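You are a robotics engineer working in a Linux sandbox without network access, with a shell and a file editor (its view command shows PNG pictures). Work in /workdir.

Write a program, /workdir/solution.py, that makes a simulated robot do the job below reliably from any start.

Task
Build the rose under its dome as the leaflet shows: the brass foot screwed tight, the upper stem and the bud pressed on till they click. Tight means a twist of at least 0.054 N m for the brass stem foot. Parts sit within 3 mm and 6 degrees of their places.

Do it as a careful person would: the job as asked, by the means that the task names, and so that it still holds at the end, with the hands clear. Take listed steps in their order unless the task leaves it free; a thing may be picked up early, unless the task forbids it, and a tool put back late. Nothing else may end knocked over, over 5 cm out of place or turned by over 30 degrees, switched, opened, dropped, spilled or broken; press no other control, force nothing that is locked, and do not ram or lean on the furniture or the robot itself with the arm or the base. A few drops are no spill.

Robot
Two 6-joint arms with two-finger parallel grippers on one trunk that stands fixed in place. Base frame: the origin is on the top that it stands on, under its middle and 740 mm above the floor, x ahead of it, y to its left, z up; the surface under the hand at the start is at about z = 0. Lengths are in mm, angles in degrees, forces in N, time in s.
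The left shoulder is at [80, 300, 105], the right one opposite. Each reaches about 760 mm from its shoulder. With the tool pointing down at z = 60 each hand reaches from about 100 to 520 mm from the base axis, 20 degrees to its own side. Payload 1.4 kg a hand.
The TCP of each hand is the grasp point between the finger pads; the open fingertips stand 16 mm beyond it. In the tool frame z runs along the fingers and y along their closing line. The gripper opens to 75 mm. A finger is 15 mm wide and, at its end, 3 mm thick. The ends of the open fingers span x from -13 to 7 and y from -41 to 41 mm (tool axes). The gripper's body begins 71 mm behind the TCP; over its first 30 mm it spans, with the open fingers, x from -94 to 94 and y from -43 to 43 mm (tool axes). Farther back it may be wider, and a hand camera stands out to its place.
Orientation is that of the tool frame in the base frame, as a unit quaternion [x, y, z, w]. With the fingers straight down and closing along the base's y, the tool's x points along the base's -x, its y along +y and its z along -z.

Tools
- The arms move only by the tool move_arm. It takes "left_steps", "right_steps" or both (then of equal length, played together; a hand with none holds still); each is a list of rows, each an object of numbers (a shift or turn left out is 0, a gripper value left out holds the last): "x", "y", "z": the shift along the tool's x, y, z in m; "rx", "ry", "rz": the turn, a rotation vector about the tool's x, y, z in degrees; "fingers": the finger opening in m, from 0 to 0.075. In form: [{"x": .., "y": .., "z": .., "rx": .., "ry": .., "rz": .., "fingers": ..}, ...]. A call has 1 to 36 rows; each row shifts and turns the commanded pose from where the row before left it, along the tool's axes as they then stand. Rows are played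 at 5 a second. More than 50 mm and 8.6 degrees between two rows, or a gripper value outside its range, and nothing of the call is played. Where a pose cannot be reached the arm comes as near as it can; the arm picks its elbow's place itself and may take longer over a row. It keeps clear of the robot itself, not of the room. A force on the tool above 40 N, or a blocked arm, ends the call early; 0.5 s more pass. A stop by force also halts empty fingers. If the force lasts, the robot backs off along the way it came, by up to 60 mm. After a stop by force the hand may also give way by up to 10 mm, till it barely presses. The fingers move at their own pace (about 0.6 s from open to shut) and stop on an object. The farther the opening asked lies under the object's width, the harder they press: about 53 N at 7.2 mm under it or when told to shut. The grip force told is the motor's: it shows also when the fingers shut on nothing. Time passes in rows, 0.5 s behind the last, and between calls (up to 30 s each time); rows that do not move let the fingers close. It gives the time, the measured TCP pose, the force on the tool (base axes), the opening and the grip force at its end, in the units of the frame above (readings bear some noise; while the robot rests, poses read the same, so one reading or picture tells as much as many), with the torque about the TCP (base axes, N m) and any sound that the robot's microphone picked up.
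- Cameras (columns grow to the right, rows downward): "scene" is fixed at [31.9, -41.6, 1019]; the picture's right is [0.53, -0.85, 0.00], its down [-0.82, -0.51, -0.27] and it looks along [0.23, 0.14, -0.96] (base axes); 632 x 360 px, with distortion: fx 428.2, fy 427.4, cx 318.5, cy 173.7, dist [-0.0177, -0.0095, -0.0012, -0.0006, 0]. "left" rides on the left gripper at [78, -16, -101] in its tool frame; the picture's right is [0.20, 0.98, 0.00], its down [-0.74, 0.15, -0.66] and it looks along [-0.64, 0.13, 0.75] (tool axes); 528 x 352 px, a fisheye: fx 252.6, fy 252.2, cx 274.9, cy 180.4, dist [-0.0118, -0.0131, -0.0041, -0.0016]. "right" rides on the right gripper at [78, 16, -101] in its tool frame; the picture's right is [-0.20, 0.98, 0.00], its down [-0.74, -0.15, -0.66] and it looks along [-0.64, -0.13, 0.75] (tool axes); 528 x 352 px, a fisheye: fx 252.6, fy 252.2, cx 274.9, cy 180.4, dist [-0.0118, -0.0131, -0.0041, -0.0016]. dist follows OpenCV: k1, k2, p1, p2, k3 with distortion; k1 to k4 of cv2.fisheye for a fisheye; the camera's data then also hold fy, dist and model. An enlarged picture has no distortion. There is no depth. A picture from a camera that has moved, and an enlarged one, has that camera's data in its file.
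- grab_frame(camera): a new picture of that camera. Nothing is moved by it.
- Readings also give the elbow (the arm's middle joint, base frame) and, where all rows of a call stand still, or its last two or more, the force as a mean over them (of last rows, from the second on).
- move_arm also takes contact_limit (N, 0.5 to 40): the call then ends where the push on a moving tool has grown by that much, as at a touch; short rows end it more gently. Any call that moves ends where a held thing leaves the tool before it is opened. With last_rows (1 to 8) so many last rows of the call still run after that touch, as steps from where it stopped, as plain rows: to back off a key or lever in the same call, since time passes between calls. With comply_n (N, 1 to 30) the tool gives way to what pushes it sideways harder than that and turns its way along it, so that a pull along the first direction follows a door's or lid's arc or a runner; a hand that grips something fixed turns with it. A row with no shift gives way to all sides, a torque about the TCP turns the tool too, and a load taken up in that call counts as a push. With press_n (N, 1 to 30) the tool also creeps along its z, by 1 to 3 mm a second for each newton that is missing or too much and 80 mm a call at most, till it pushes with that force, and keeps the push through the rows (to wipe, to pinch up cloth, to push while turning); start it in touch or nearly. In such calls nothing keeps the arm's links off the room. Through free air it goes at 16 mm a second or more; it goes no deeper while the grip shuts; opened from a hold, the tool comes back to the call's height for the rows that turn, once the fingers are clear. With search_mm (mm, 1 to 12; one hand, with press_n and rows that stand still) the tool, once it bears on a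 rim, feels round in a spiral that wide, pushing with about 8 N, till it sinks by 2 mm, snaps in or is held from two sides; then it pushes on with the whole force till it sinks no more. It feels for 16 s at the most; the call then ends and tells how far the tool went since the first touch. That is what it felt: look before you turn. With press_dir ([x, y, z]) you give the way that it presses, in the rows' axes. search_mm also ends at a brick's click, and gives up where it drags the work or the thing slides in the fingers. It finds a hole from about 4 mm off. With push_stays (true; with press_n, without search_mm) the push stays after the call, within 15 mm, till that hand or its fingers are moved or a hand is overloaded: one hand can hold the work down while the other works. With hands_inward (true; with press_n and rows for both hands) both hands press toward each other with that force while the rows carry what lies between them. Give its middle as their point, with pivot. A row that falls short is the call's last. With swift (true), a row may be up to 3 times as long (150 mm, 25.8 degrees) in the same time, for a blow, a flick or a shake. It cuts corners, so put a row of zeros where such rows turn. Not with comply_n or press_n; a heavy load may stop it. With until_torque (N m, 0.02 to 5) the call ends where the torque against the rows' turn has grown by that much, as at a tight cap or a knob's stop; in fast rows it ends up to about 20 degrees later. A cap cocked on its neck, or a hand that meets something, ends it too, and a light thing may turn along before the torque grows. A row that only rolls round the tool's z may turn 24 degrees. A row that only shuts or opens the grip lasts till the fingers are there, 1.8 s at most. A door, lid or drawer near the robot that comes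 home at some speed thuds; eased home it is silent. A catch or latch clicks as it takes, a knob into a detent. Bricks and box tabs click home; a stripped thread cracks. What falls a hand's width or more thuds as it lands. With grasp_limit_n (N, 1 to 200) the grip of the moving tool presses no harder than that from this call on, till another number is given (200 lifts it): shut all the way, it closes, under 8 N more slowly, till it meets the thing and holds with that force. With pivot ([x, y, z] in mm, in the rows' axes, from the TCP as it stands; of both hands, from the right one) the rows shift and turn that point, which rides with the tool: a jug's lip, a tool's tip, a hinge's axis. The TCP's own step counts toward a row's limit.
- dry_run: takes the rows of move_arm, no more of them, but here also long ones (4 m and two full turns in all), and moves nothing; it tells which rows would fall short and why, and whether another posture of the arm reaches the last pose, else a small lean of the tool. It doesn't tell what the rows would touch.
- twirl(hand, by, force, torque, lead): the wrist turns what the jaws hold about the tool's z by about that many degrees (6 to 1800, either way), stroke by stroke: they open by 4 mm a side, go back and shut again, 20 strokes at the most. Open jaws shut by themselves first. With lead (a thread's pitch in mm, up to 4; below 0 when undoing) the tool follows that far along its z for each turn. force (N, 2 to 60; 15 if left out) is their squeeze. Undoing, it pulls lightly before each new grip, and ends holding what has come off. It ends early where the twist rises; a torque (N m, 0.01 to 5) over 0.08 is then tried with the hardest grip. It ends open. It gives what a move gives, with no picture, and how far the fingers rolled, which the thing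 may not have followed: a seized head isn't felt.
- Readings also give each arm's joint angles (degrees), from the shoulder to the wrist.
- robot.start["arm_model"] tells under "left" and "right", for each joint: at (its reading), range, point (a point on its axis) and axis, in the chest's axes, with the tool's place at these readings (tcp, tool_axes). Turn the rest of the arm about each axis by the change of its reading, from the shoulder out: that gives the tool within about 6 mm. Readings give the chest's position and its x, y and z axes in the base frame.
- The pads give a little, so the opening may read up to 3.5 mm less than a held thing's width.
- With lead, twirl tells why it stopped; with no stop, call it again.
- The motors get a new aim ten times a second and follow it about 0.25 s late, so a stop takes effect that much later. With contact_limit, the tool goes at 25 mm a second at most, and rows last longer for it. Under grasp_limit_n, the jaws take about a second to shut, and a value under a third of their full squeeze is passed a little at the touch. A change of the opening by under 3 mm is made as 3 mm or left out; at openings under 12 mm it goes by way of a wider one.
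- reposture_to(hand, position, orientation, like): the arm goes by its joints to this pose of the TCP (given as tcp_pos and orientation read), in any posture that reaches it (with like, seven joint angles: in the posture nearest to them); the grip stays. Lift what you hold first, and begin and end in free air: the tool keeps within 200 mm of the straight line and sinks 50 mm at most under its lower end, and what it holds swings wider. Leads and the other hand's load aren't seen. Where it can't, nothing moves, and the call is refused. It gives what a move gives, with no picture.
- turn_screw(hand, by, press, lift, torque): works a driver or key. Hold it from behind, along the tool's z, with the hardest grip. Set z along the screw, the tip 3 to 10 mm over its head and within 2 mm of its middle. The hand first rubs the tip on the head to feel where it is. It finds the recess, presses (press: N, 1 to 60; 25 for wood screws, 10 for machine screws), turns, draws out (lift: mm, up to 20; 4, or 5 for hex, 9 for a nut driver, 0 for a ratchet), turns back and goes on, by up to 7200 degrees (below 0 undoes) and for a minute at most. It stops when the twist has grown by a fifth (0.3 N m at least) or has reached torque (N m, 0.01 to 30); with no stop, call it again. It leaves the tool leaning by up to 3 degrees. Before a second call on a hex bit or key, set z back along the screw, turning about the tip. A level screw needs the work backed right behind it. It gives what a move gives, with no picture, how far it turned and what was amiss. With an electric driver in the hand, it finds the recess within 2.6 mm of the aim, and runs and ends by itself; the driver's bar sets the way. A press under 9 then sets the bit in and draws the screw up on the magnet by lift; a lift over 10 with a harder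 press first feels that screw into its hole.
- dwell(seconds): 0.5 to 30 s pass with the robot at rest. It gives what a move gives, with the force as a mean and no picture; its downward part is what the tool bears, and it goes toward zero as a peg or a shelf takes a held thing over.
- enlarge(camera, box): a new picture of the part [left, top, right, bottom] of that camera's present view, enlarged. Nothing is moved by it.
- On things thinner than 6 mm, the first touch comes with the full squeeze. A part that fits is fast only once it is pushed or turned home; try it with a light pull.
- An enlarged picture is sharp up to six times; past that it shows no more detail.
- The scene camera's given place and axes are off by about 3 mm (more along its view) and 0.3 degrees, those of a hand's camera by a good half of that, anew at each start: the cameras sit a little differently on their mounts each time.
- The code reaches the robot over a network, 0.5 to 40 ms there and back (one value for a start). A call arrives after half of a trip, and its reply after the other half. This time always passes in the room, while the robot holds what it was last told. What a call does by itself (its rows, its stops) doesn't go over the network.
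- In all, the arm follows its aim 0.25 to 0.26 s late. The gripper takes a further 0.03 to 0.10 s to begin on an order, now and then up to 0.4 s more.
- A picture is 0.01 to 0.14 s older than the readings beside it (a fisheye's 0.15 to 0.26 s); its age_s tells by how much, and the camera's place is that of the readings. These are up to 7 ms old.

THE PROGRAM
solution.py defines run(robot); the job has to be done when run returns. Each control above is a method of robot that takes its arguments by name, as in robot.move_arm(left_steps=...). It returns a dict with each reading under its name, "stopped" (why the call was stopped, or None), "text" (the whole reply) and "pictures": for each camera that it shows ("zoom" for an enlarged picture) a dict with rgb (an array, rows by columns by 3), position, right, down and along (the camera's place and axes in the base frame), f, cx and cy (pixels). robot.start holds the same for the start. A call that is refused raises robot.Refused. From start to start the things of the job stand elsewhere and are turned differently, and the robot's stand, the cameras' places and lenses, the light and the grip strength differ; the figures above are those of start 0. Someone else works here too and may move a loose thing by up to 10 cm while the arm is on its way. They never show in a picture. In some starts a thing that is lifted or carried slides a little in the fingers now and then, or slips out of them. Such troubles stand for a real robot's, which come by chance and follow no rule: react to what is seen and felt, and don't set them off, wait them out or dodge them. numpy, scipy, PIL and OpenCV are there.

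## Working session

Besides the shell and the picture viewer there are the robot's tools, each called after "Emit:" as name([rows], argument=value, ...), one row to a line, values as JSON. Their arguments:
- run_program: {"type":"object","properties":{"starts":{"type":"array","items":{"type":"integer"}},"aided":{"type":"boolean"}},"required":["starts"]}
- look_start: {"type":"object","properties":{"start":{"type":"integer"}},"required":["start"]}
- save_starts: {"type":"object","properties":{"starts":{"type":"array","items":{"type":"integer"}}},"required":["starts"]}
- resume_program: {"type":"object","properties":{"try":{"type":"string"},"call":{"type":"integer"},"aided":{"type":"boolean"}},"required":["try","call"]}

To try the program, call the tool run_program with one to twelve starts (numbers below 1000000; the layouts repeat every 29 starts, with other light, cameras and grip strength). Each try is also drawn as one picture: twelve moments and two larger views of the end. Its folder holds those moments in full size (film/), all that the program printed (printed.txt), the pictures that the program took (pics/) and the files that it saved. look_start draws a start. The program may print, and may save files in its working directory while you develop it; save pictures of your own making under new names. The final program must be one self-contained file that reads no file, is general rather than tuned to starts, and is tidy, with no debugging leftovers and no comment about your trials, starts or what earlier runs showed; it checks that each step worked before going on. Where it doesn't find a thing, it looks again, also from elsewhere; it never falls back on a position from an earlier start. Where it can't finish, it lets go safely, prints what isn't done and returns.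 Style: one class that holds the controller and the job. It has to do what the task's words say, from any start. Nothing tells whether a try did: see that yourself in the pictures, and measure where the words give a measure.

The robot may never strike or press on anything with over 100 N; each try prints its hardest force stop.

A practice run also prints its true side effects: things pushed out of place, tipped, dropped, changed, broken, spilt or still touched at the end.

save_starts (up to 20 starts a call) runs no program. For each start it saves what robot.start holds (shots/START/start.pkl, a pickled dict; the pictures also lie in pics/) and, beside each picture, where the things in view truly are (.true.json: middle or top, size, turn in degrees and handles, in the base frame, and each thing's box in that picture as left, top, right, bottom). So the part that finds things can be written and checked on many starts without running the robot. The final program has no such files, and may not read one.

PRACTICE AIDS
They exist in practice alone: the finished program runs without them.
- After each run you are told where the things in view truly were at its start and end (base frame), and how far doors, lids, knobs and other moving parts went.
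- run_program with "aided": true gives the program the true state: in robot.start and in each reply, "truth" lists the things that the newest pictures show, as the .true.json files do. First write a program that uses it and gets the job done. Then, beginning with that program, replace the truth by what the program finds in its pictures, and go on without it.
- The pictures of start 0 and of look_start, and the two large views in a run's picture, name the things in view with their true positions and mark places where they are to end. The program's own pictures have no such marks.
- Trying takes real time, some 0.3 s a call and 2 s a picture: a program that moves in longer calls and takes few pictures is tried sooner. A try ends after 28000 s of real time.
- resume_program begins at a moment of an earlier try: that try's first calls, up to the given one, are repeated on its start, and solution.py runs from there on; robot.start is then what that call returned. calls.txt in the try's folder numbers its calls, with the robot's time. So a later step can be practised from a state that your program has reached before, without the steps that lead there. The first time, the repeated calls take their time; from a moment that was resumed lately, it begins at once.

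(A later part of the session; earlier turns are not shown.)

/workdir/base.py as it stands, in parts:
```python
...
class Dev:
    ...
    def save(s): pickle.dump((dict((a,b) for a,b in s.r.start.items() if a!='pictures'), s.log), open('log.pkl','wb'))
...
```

View /workdir/tmp/m1.png

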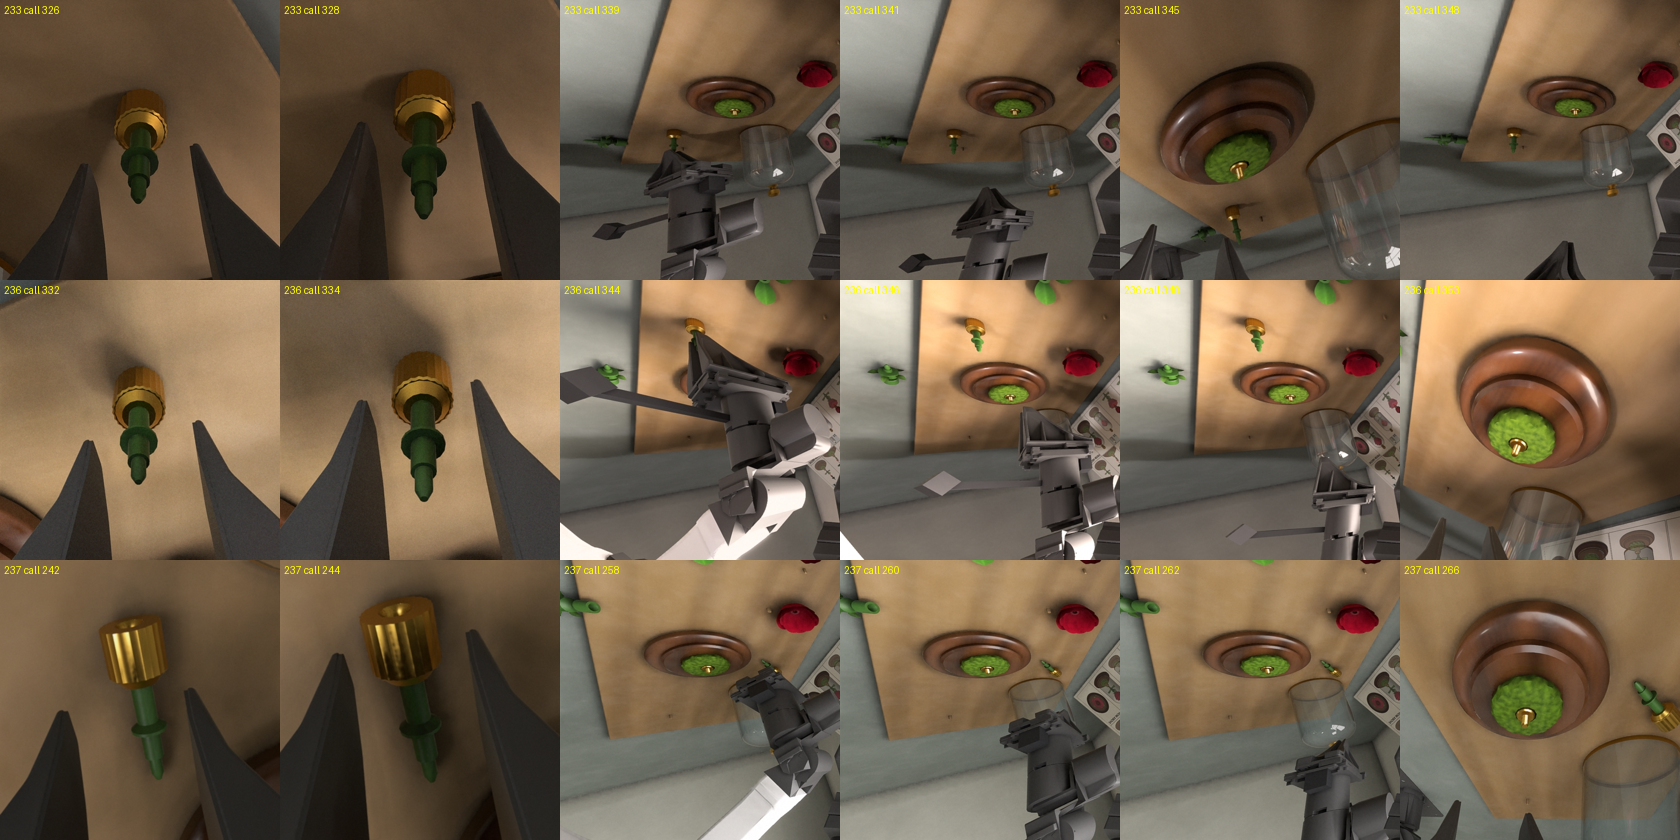

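Emit:
run_program(starts=[239,245,246,247,248,250,251,253,255,257,259,260])

```text
start 239: the program ran to its end; ended at 2209 s after 1043 calls; force stops 0; side effects: none; picture: runs/073_start239/film.png
truly, at the start (base frame, mm): round plinth middle [310.0, -50.0, 32.0], turned -90.0 degrees; moss ring middle [265.0, 85.0, 15.0], turned -90.0 degrees; leaf trio middle [485.0, 159.0, 8.0], turned -87.0 degrees; petal cup middle [361.0, 61.0, 23.0], turned -176.0 degrees; clear dome middle [345.0, -199.0, 100.0], turned 18.0 degrees; brass stem foot middle [406.0, -16.0, 16.0], turned -67.0 degrees; upper stem middle [177.0, -176.0, 8.0], turned -65.0 degrees; inner bud middle [381.0, 254.0, 29.0], turned 97.0 degrees; rose dome board middle [340.0, -50.0, 9.0], turned -90.0 degrees; rose dome leaflet middle [621.0, -85.0, 133.0], turned -90.0 degrees; kraft stock box middle [688.0, 304.0, 23.0], turned -88.0 degrees; kraft stock box middle [688.0, 396.0, 23.0], turned -94.0 degrees; kraft stock box middle [688.0, 488.0, 23.0], turned -87.0 degrees
truly, at the end (base frame, mm): round plinth middle [310.0, -51.0, 32.0], turned -90.0 degrees; moss ring middle [310.0, -50.0, 38.0], turned -168.0 degrees; leaf trio middle [307.0, -58.0, 88.0], turned -116.0 degrees; petal cup middle [310.0, -51.0, 133.0], turned 5.0 degrees; clear dome middle [310.0, -51.0, 115.0], turned 61.0 degrees; brass stem foot middle [310.0, -51.0, 73.0], turned -167.0 degrees; upper stem middle [310.0, -51.0, 114.0], turned 92.0 degrees; inner bud middle [310.0, -51.0, 147.0], turned 57.0 degrees; rose dome board middle [340.0, -50.0, 9.0], turned -90.0 degrees

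start 245: the program ran to its end; ended at 2087 s after 985 calls; force stops 0; side effects: none; picture: runs/073_start245/film.png
truly, at the start (base frame, mm): round plinth middle [319.0, -140.0, 32.0], turned -97.0 degrees; moss ring middle [264.0, -1.0, 15.0], turned -93.0 degrees; leaf trio middle [356.0, 182.0, 9.0], turned -87.0 degrees; petal cup middle [401.0, -23.0, 23.0], turned 81.0 degrees; clear dome middle [396.0, -275.0, 100.0], turned -78.0 degrees; brass stem foot middle [314.0, -254.0, 16.0], turned -90.0 degrees; upper stem middle [221.0, -175.0, 18.0], turned 107.0 degrees; inner bud middle [405.0, 91.0, 29.0], turned -93.0 degrees; rose dome board middle [331.0, -140.0, 9.0], turned -93.0 degrees; kraft stock box middle [688.0, 296.0, 23.0], turned -94.0 degrees; kraft stock box middle [688.0, 204.0, 23.0], turned -88.0 degrees; kraft stock box middle [688.0, 388.0, 23.0], turned -87.0 degrees; rose dome leaflet middle [626.0, -135.0, 133.0], turned -90.0 degrees; wreath board middle [475.0, 395.0, -250.0], turned -90.0 degrees
truly, at the end (base frame, mm): round plinth middle [320.0, -140.0, 32.0], turned -99.0 degrees; moss ring middle [320.0, -141.0, 38.0], turned -147.0 degrees; leaf trio middle [327.0, -144.0, 88.0], turned -29.0 degrees; petal cup middle [320.0, -140.0, 133.0], turned 82.0 degrees; clear dome middle [321.0, -140.0, 115.0], turned -49.0 degrees; brass stem foot middle [320.0, -140.0, 73.0], turned 52.0 degrees; upper stem middle [320.0, -140.0, 114.0], turned -84.0 degrees; inner bud middle [320.0, -140.0, 147.0], turned -112.0 degrees; rose dome board middle [332.0, -141.0, 9.0], turned -93.0 degrees

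start 246: the program ran to its end; ended at 2000 s after 952 calls; force stops 0; side effects: none; picture: runs/073_start246/film.png
truly, at the start (base frame, mm): round plinth middle [260.0, 50.0, 32.0], turned -90.0 degrees; leaf trio middle [271.0, 288.0, 16.0], turned 64.0 degrees; petal cup middle [290.0, 167.0, 23.0], turned 83.0 degrees; clear dome middle [362.0, -85.0, 100.0], turned -90.0 degrees; brass stem foot middle [286.0, -95.0, 16.0], turned 126.0 degrees; upper stem middle [274.0, -175.0, 17.0], turned 112.0 degrees; inner bud middle [357.0, 348.0, 29.0], turned -149.0 degrees; kraft stock box middle [638.0, 404.0, 23.0], turned -88.0 degrees; rose dome board middle [290.0, 50.0, 9.0], turned -90.0 degrees; rose dome leaflet middle [571.0, 51.0, 133.0], turned -91.0 degrees; kraft stock box middle [638.0, 496.0, 23.0], turned -94.0 degrees; white rose head middle [295.0, 320.0, -231.0], turned -90.0 degrees; red rose head middle [295.0, 235.0, -229.0], turned -90.0 degrees; red rose head middle [295.0, 405.0, -229.0], turned -90.0 degrees; kraft stock box middle [638.0, 588.0, 23.0], turned -87.0 degrees
truly, at the end (base frame, mm): round plinth middle [262.0, 51.0, 32.0], turned -90.0 degrees; moss ring middle [262.0, 51.0, 38.0], turned -2.0 degrees; leaf trio middle [269.0, 53.0, 88.0], turned 11.0 degrees; petal cup middle [262.0, 51.0, 133.0], turned 53.0 degrees; clear dome middle [262.0, 50.0, 115.0], turned -70.0 degrees; brass stem foot middle [262.0, 51.0, 73.0], turned -165.0 degrees; upper stem middle [262.0, 51.0, 114.0], turned -49.0 degrees; inner bud middle [262.0, 51.0, 147.0], turned 151.0 degrees; rose dome board middle [290.0, 50.0, 9.0], turned -90.0 degrees

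start 247: the program ran to its end; ended at 2097 s after 996 calls; force stops 0; side effects: none; picture: runs/073_start247/film.png
truly, at the start (base frame, mm): round plinth middle [276.0, -45.0, 32.0], turned -87.0 degrees; moss ring middle [261.0, -184.0, 15.0], turned -74.0 degrees; leaf trio middle [278.0, 232.0, 16.0], turned -104.0 degrees; petal cup middle [371.0, 80.0, 23.0], turned 32.0 degrees; clear dome middle [386.0, -174.0, 100.0], turned -87.0 degrees; brass stem foot middle [367.0, -87.0, 16.0], turned -29.0 degrees; upper stem middle [419.0, -257.0, 17.0], turned -136.0 degrees; inner bud middle [401.0, 159.0, 29.0], turned -136.0 degrees; rose dome board middle [306.0, -43.0, 9.0], turned -87.0 degrees; kraft stock box middle [688.0, 304.0, 23.0], turned -88.0 degrees; kraft stock box middle [688.0, 396.0, 23.0], turned -94.0 degrees; rose dome leaflet middle [591.0, -16.0, 133.0], turned -91.0 degrees; kraft stock box middle [688.0, 488.0, 23.0], turned -87.0 degrees
truly, at the end (base frame, mm): round plinth middle [277.0, -45.0, 32.0], turned -89.0 degrees; moss ring middle [276.0, -45.0, 38.0], turned -120.0 degrees; leaf trio middle [273.0, -51.0, 88.0], turned -121.0 degrees; petal cup middle [277.0, -45.0, 133.0], turned 50.0 degrees; clear dome middle [276.0, -44.0, 115.0], turned -46.0 degrees; brass stem foot middle [277.0, -45.0, 73.0], turned -157.0 degrees; upper stem middle [277.0, -45.0, 114.0], turned 14.0 degrees; inner bud middle [277.0, -45.0, 147.0], turned 152.0 degrees; rose dome board middle [307.0, -43.0, 9.0], turned -87.0 degrees

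start 248: the program ran to its end; ended at 2148 s after 1024 calls; force stops 0; side effects: none; picture: runs/073_start248/film.png
truly, at the start (base frame, mm): round plinth middle [314.0, -42.0, 32.0], turned -91.0 degrees; moss ring middle [270.0, 94.0, 15.0], turned -91.0 degrees; leaf trio middle [349.0, 249.0, 16.0], turned -54.0 degrees; petal cup middle [405.0, 83.0, 23.0], turned 150.0 degrees; clear dome middle [414.0, -178.0, 100.0], turned -91.0 degrees; brass stem foot middle [327.0, -199.0, 16.0], turned -65.0 degrees; upper stem middle [170.0, 24.0, 9.0], turned -18.0 degrees; inner bud middle [503.0, 144.0, 16.0], turned -47.0 degrees; rose dome board middle [344.0, -42.0, 9.0], turned -91.0 degrees; kraft stock box middle [688.0, 304.0, 23.0], turned -88.0 degrees; kraft stock box middle [688.0, 396.0, 23.0], turned -94.0 degrees; rose dome leaflet middle [623.0, -53.0, 133.0], turned -90.0 degrees; kraft stock box middle [688.0, 488.0, 23.0], turned -87.0 degrees
truly, at the end (base frame, mm): round plinth middle [315.0, -42.0, 32.0], turned -91.0 degrees; moss ring middle [316.0, -42.0, 38.0], turned -41.0 degrees; leaf trio middle [309.0, -47.0, 88.0], turned -140.0 degrees; petal cup middle [315.0, -43.0, 133.0], turned 138.0 degrees; clear dome middle [315.0, -43.0, 115.0], turned -71.0 degrees; brass stem foot middle [315.0, -42.0, 73.0], turned -145.0 degrees; upper stem middle [315.0, -42.0, 114.0], turned -122.0 degrees; inner bud middle [315.0, -42.0, 147.0], turned -115.0 degrees

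start 250: the program ran to its end; ended at 2067 s after 978 calls; force stops 0; side effects: none; picture: runs/073_start250/film.png
truly, at the start (base frame, mm): round plinth middle [232.0, -45.0, 32.0], turned 98.0 degrees; moss ring middle [258.0, -252.0, 15.0], turned 171.0 degrees; leaf trio middle [213.0, 122.0, 16.0], turned 107.0 degrees; petal cup middle [359.0, 19.0, 23.0], turned -117.0 degrees; clear dome middle [370.0, -254.0, 100.0], turned -79.0 degrees; brass stem foot middle [368.0, -124.0, 16.0], turned 94.0 degrees; upper stem middle [118.0, -10.0, 8.0], turned 178.0 degrees; inner bud middle [269.0, 237.0, 20.0], turned -120.0 degrees; kraft stock box middle [638.0, 254.0, 23.0], turned -88.0 degrees; kraft stock box middle [638.0, 346.0, 23.0], turned -94.0 degrees; kraft stock box middle [638.0, 438.0, 23.0], turned -87.0 degrees; rose dome board middle [290.0, -100.0, 9.0], turned -90.0 degrees; rose dome leaflet middle [556.0, -87.0, 133.0], turned -90.0 degrees
truly, at the end (base frame, mm): round plinth middle [233.0, -47.0, 32.0], turned 97.0 degrees; moss ring middle [232.0, -47.0, 38.0], turned 99.0 degrees; leaf trio middle [230.0, -39.0, 88.0], turned 111.0 degrees; petal cup middle [233.0, -47.0, 133.0], turned -120.0 degrees; clear dome middle [232.0, -45.0, 115.0], turned -25.0 degrees; brass stem foot middle [233.0, -47.0, 73.0], turned -160.0 degrees; upper stem middle [233.0, -47.0, 114.0], turned -110.0 degrees; inner bud middle [233.0, -47.0, 147.0], turned 162.0 degrees; rose dome board middle [290.0, -100.0, 9.0], turned -90.0 degrees; rose dome leaflet middle [556.0, -87.0, 133.0], turned -90.0 degrees

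start 251: the program ran to its end; ended at 1784 s after 844 calls; force stops 0; side effects: none; picture: runs/073_start251/film.png
truly, at the start (base frame, mm): round plinth middle [274.0, -51.0, 32.0], turned -169.0 degrees; moss ring middle [305.0, 79.0, 15.0], turned 20.0 degrees; leaf trio middle [300.0, 207.0, 16.0], turned -94.0 degrees; petal cup middle [394.0, 54.0, 23.0], turned 93.0 degrees; clear dome middle [355.0, -192.0, 100.0], turned 173.0 degrees; brass stem foot middle [265.0, -196.0, 37.0], turned -86.0 degrees; upper stem middle [210.0, -215.0, 18.0], turned -6.0 degrees; inner bud middle [439.0, 135.0, 29.0], turned -7.0 degrees; rose dome board middle [336.0, -56.0, 9.0], turned -86.0 degrees; kraft stock box middle [688.0, 304.0, 23.0], turned -88.0 degrees; kraft stock box middle [688.0, 396.0, 23.0], turned -94.0 degrees; rose dome leaflet middle [613.0, 10.0, 133.0], turned -93.0 degrees; kraft stock box middle [688.0, 488.0, 23.0], turned -87.0 degrees
truly, at the end (base frame, mm): round plinth middle [273.0, -51.0, 32.0], turned -173.0 degrees; moss ring middle [273.0, -51.0, 38.0], turned 179.0 degrees; leaf trio middle [268.0, -57.0, 88.0], turned -131.0 degrees; petal cup middle [273.0, -52.0, 133.0], turned 122.0 degrees; clear dome middle [274.0, -52.0, 115.0], turned -158.0 degrees; brass stem foot middle [273.0, -51.0, 73.0], turned -174.0 degrees; upper stem middle [273.0, -51.0, 114.0], turned 130.0 degrees; inner bud middle [273.0, -51.0, 147.0], turned -47.0 degrees; rose dome board middle [336.0, -56.0, 9.0], turned -86.0 degrees

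start 253: the program ran to its end; ended at 2002 s after 951 calls; force stops 0; side effects: none; picture: runs/073_start253/film.png
truly, at the start (base frame, mm): round plinth middle [311.0, -51.0, 32.0], turned -89.0 degrees; moss ring middle [376.0, -193.0, 15.0], turned -64.0 degrees; leaf trio middle [385.0, 318.0, 7.0], turned 62.0 degrees; petal cup middle [361.0, 104.0, 23.0], turned -110.0 degrees; clear dome middle [266.0, -179.0, 100.0], turned 4.0 degrees; brass stem foot middle [411.0, 9.0, 16.0], turned 143.0 degrees; upper stem middle [342.0, -348.0, 18.0], turned -175.0 degrees; inner bud middle [320.0, 195.0, 29.0], turned 37.0 degrees; rose dome board middle [341.0, -51.0, 9.0], turned -89.0 degrees; rose dome leaflet middle [622.0, -106.0, 133.0], turned -90.0 degrees; kraft stock box middle [688.0, 304.0, 23.0], turned -88.0 degrees; kraft stock box middle [688.0, 396.0, 23.0], turned -94.0 degrees; kraft stock box middle [688.0, 488.0, 23.0], turned -87.0 degrees; wreath board middle [475.0, 495.0, -250.0], turned -90.0 degrees
truly, at the end (base frame, mm): round plinth middle [311.0, -51.0, 32.0], turned -90.0 degrees; moss ring middle [311.0, -51.0, 38.0], turned 9.0 degrees; leaf trio middle [319.0, -50.0, 88.0], turned 8.0 degrees; petal cup middle [311.0, -51.0, 133.0], turned -129.0 degrees; clear dome middle [310.0, -51.0, 115.0], turned 45.0 degrees; brass stem foot middle [311.0, -51.0, 73.0], turned 71.0 degrees; upper stem middle [311.0, -51.0, 114.0], turned -75.0 degrees; inner bud middle [311.0, -51.0, 147.0], turned -4.0 degrees; rose dome board middle [341.0, -51.0, 9.0], turned -89.0 degrees

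start 255: the program ran to its end; ended at 2006 s after 949 calls; force stops 0; side effects: none; picture: runs/073_start255/film.png
truly, at the start (base frame, mm): round plinth middle [294.0, -37.0, 32.0], turned -92.0 degrees; moss ring middle [286.0, 98.0, 15.0], turned 113.0 degrees; leaf trio middle [258.0, 271.0, 16.0], turned 83.0 degrees; petal cup middle [364.0, 95.0, 23.0], turned -92.0 degrees; clear dome middle [391.0, -176.0, 100.0], turned -92.0 degrees; brass stem foot middle [384.0, 7.0, 16.0], turned 163.0 degrees; upper stem middle [364.0, -300.0, 18.0], turned -40.0 degrees; inner bud middle [320.0, 173.0, 29.0], turned -69.0 degrees; rose dome board middle [324.0, -38.0, 9.0], turned -92.0 degrees; kraft stock box middle [688.0, 304.0, 23.0], turned -88.0 degrees; kraft stock box middle [688.0, 396.0, 23.0], turned -94.0 degrees; rose dome leaflet middle [605.0, 34.0, 133.0], turned -89.0 degrees
truly, at the end (base frame, mm): round plinth middle [294.0, -38.0, 32.0], turned -95.0 degrees; moss ring middle [295.0, -38.0, 38.0], turned -8.0 degrees; leaf trio middle [302.0, -37.0, 88.0], turned 11.0 degrees; petal cup middle [295.0, -38.0, 133.0], turned -82.0 degrees; clear dome middle [294.0, -37.0, 115.0], turned -59.0 degrees; brass stem foot middle [294.0, -38.0, 73.0], turned 129.0 degrees; upper stem middle [294.0, -38.0, 114.0], turned 72.0 degrees; inner bud middle [294.0, -38.0, 147.0], turned -130.0 degrees; rose dome board middle [324.0, -39.0, 9.0], turned -92.0 degrees

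start 257: the program ran to its end; ended at 1885 s after 893 calls; force stops 0; side effects: none; picture: runs/073_start257/film.png
truly, at the start (base frame, mm): round plinth middle [318.0, -51.0, 32.0], turned -95.0 degrees; moss ring middle [284.0, 87.0, 15.0], turned -95.0 degrees; leaf trio middle [283.0, 187.0, 16.0], turned 100.0 degrees; petal cup middle [393.0, 78.0, 23.0], turned -95.0 degrees; clear dome middle [409.0, -194.0, 100.0], turned -95.0 degrees; brass stem foot middle [415.0, -98.0, 16.0], turned -18.0 degrees; upper stem middle [223.0, 35.0, 17.0], turned -87.0 degrees; inner bud middle [361.0, 153.0, 29.0], turned 122.0 degrees; rose dome board middle [348.0, -54.0, 9.0], turned -95.0 degrees; kraft stock box middle [688.0, 304.0, 23.0], turned -88.0 degrees; kraft stock box middle [688.0, 396.0, 23.0], turned -94.0 degrees; rose dome leaflet middle [620.0, -53.0, 133.0], turned -90.0 degrees
truly, at the end (base frame, mm): round plinth middle [319.0, -50.0, 32.0], turned -97.0 degrees; moss ring middle [319.0, -51.0, 38.0], turned -172.0 degrees; leaf trio middle [313.0, -44.0, 88.0], turned 137.0 degrees; petal cup middle [319.0, -49.0, 133.0], turned -86.0 degrees; clear dome middle [319.0, -50.0, 115.0], turned -72.0 degrees; brass stem foot middle [319.0, -50.0, 73.0], turned 151.0 degrees; upper stem middle [319.0, -50.0, 114.0], turned 14.0 degrees; inner bud middle [319.0, -50.0, 147.0], turned 101.0 degrees; rose dome board middle [348.0, -54.0, 9.0], turned -95.0 degrees

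start 259: the program ran to its end; ended at 2013 s after 965 calls; force stops 0; side effects: none; picture: runs/073_start259/film.png
truly, at the start (base frame, mm): round plinth middle [297.0, 47.0, 32.0], turned -90.0 degrees; moss ring middle [272.0, 161.0, 15.0], turned -118.0 degrees; leaf trio middle [281.0, 345.0, 16.0], turned -121.0 degrees; petal cup middle [363.0, 182.0, 23.0], turned -90.0 degrees; clear dome middle [399.0, -89.0, 100.0], turned -90.0 degrees; brass stem foot middle [392.0, 13.0, 16.0], turned 94.0 degrees; upper stem middle [163.0, -32.0, 8.0], turned 155.0 degrees; inner bud middle [461.0, 212.0, 29.0], turned -8.0 degrees; rose dome board middle [327.0, 47.0, 9.0], turned -90.0 degrees; rose dome leaflet middle [612.0, 53.0, 133.0], turned -86.0 degrees; kraft stock box middle [688.0, 404.0, 23.0], turned -88.0 degrees; kraft stock box middle [688.0, 496.0, 23.0], turned -94.0 degrees; kraft stock box middle [688.0, 588.0, 23.0], turned -87.0 degrees
truly, at the end (base frame, mm): round plinth middle [298.0, 47.0, 32.0], turned -91.0 degrees; moss ring middle [298.0, 47.0, 38.0], turned 1.0 degrees; leaf trio middle [292.0, 52.0, 88.0], turned 136.0 degrees; petal cup middle [298.0, 47.0, 133.0], turned -123.0 degrees; clear dome middle [298.0, 47.0, 115.0], turned -78.0 degrees; brass stem foot middle [298.0, 47.0, 73.0], turned 162.0 degrees; upper stem middle [298.0, 47.0, 114.0], turned -114.0 degrees; inner bud middle [298.0, 47.0, 147.0], turned -47.0 degrees; rose dome board middle [328.0, 47.0, 9.0], turned -90.0 degrees

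start 260: the program ran to its end; ended at 1936 s after 927 calls; force stops 0; side effects: none; picture: runs/073_start260/film.png
truly, at the start (base frame, mm): round plinth middle [310.0, 100.0, 32.0], turned -90.0 degrees; moss ring middle [288.0, 217.0, 15.0], turned -9.0 degrees; leaf trio middle [432.0, 325.0, 16.0], turned 50.0 degrees; petal cup middle [375.0, 235.0, 23.0], turned -90.0 degrees; clear dome middle [412.0, -35.0, 100.0], turned -90.0 degrees; brass stem foot middle [423.0, 112.0, 16.0], turned -29.0 degrees; upper stem middle [176.0, -8.0, 8.0], turned -165.0 degrees; inner bud middle [452.0, 215.0, 29.0], turned -94.0 degrees; rose dome board middle [340.0, 100.0, 9.0], turned -90.0 degrees; rose dome leaflet middle [600.0, 165.0, 133.0], turned -89.0 degrees; kraft stock box middle [688.0, 454.0, 23.0], turned -88.0 degrees
truly, at the end (base frame, mm): round plinth middle [310.0, 99.0, 32.0], turned -90.0 degrees; moss ring middle [310.0, 99.0, 38.0], turned 64.0 degrees; leaf trio middle [317.0, 102.0, 88.0], turned 21.0 degrees; petal cup middle [310.0, 99.0, 133.0], turned -108.0 degrees; clear dome middle [309.0, 98.0, 115.0], turned -91.0 degrees; brass stem foot middle [310.0, 99.0, 73.0], turned 125.0 degrees; upper stem middle [310.0, 99.0, 114.0], turned -15.0 degrees; inner bud middle [310.0, 99.0, 147.0], turned -123.0 degrees; rose dome board middle [340.0, 100.0, 9.0], turned -90.0 degrees; rose dome leaflet middle [600.0, 165.0, 133.0], turned -89.0 degrees
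```

```bash
cd /workdir; cmp solution.py tmp/final_c14.py && echo same; for d in runs/073_*; do echo "$d printed:[$(cat $d/printed.txt)] stops at: $(grep reposture_to $d/calls.txt | awk '$1>6{printf $1" "}')"; done
cat > tmp/d8.py <<'EOF'
import glob,os
from PIL import Image,ImageDraw
rows=[];ends=[]
for d in sorted(glob.glob('runs/073_*')):
    P=sorted([f for f in glob.glob(d+'/pics/*.png') if not os.path.basename(f).startswith('000')],key=lambda f:int(os.path.basename(f).split('_')[0]))
    L=[l.split() for l in open(d+'/calls.txt')]; calls=[int(l[0]) for l in L if l[-1] in('enlarge','grab_frame')]
    ends.append((P[-1],d[-3:]))
    for c in [int(l[0]) for l in L if l[-1]=='reposture_to' and int(l[0])>6][::2]:
        k=next(i for i,x in enumerate(calls) if x>c); rows.append([(P[i],'%s call %d'%(d[-3:],calls[i])) for i in range(k-2,k+4)])
rows=[ends[:6],ends[6:]]+rows; W=250
M=Image.new('RGB',(W*6,W*len(rows)))
for r,row in enumerate(rows):
    for k,(f,t) in enumerate(row):
        im=Image.open(f).convert('RGB').resize((W,W)); ImageDraw.Draw(im).text((4,4),t,fill='yellow'); M.paste(im,(k*W,r*W))
M.save('tmp/m1.png')
EOF
python tmp/d8.py
```

```text
same
runs/073_start239 printed:[] stops at: 340 341 819 820 
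runs/073_start245 printed:[] stops at: 
runs/073_start246 printed:[] stops at: 
runs/073_start247 printed:[] stops at: 
runs/073_start248 printed:[] stops at: 
runs/073_start250 printed:[] stops at: 
runs/073_start251 printed:[] stops at: 
runs/073_start253 printed:[] stops at: 
runs/073_start255 printed:[] stops at: 
runs/073_start257 printed:[] stops at: 
runs/073_start259 printed:[] stops at: 
runs/073_start260 printed:[] stops at: 
```

View /workdir/tmp/m1.png

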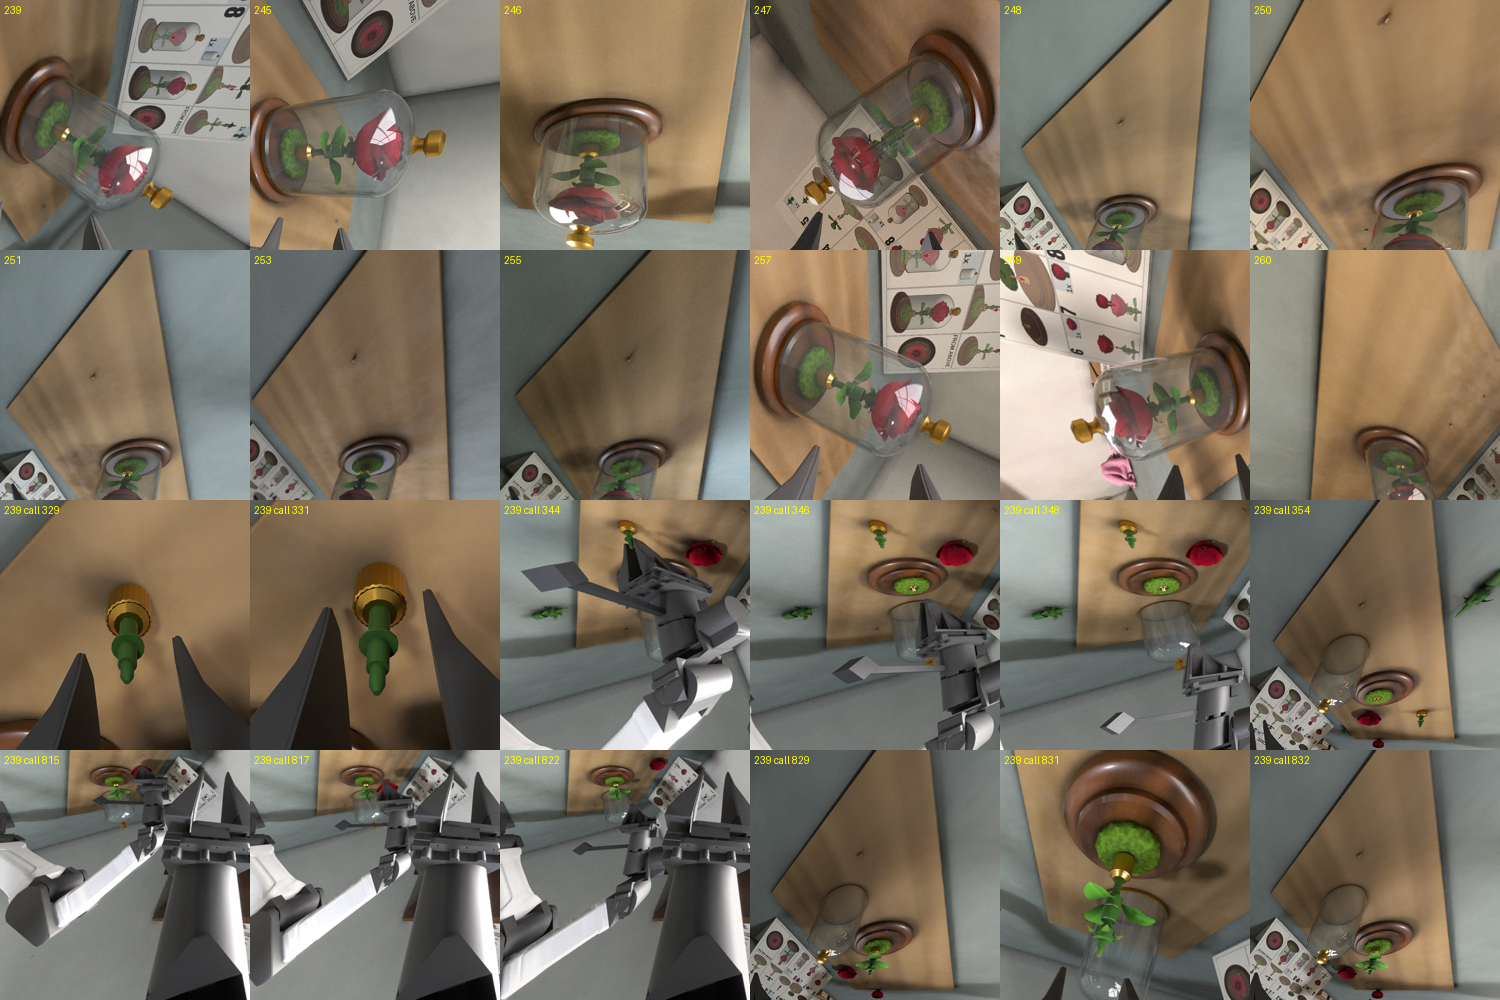

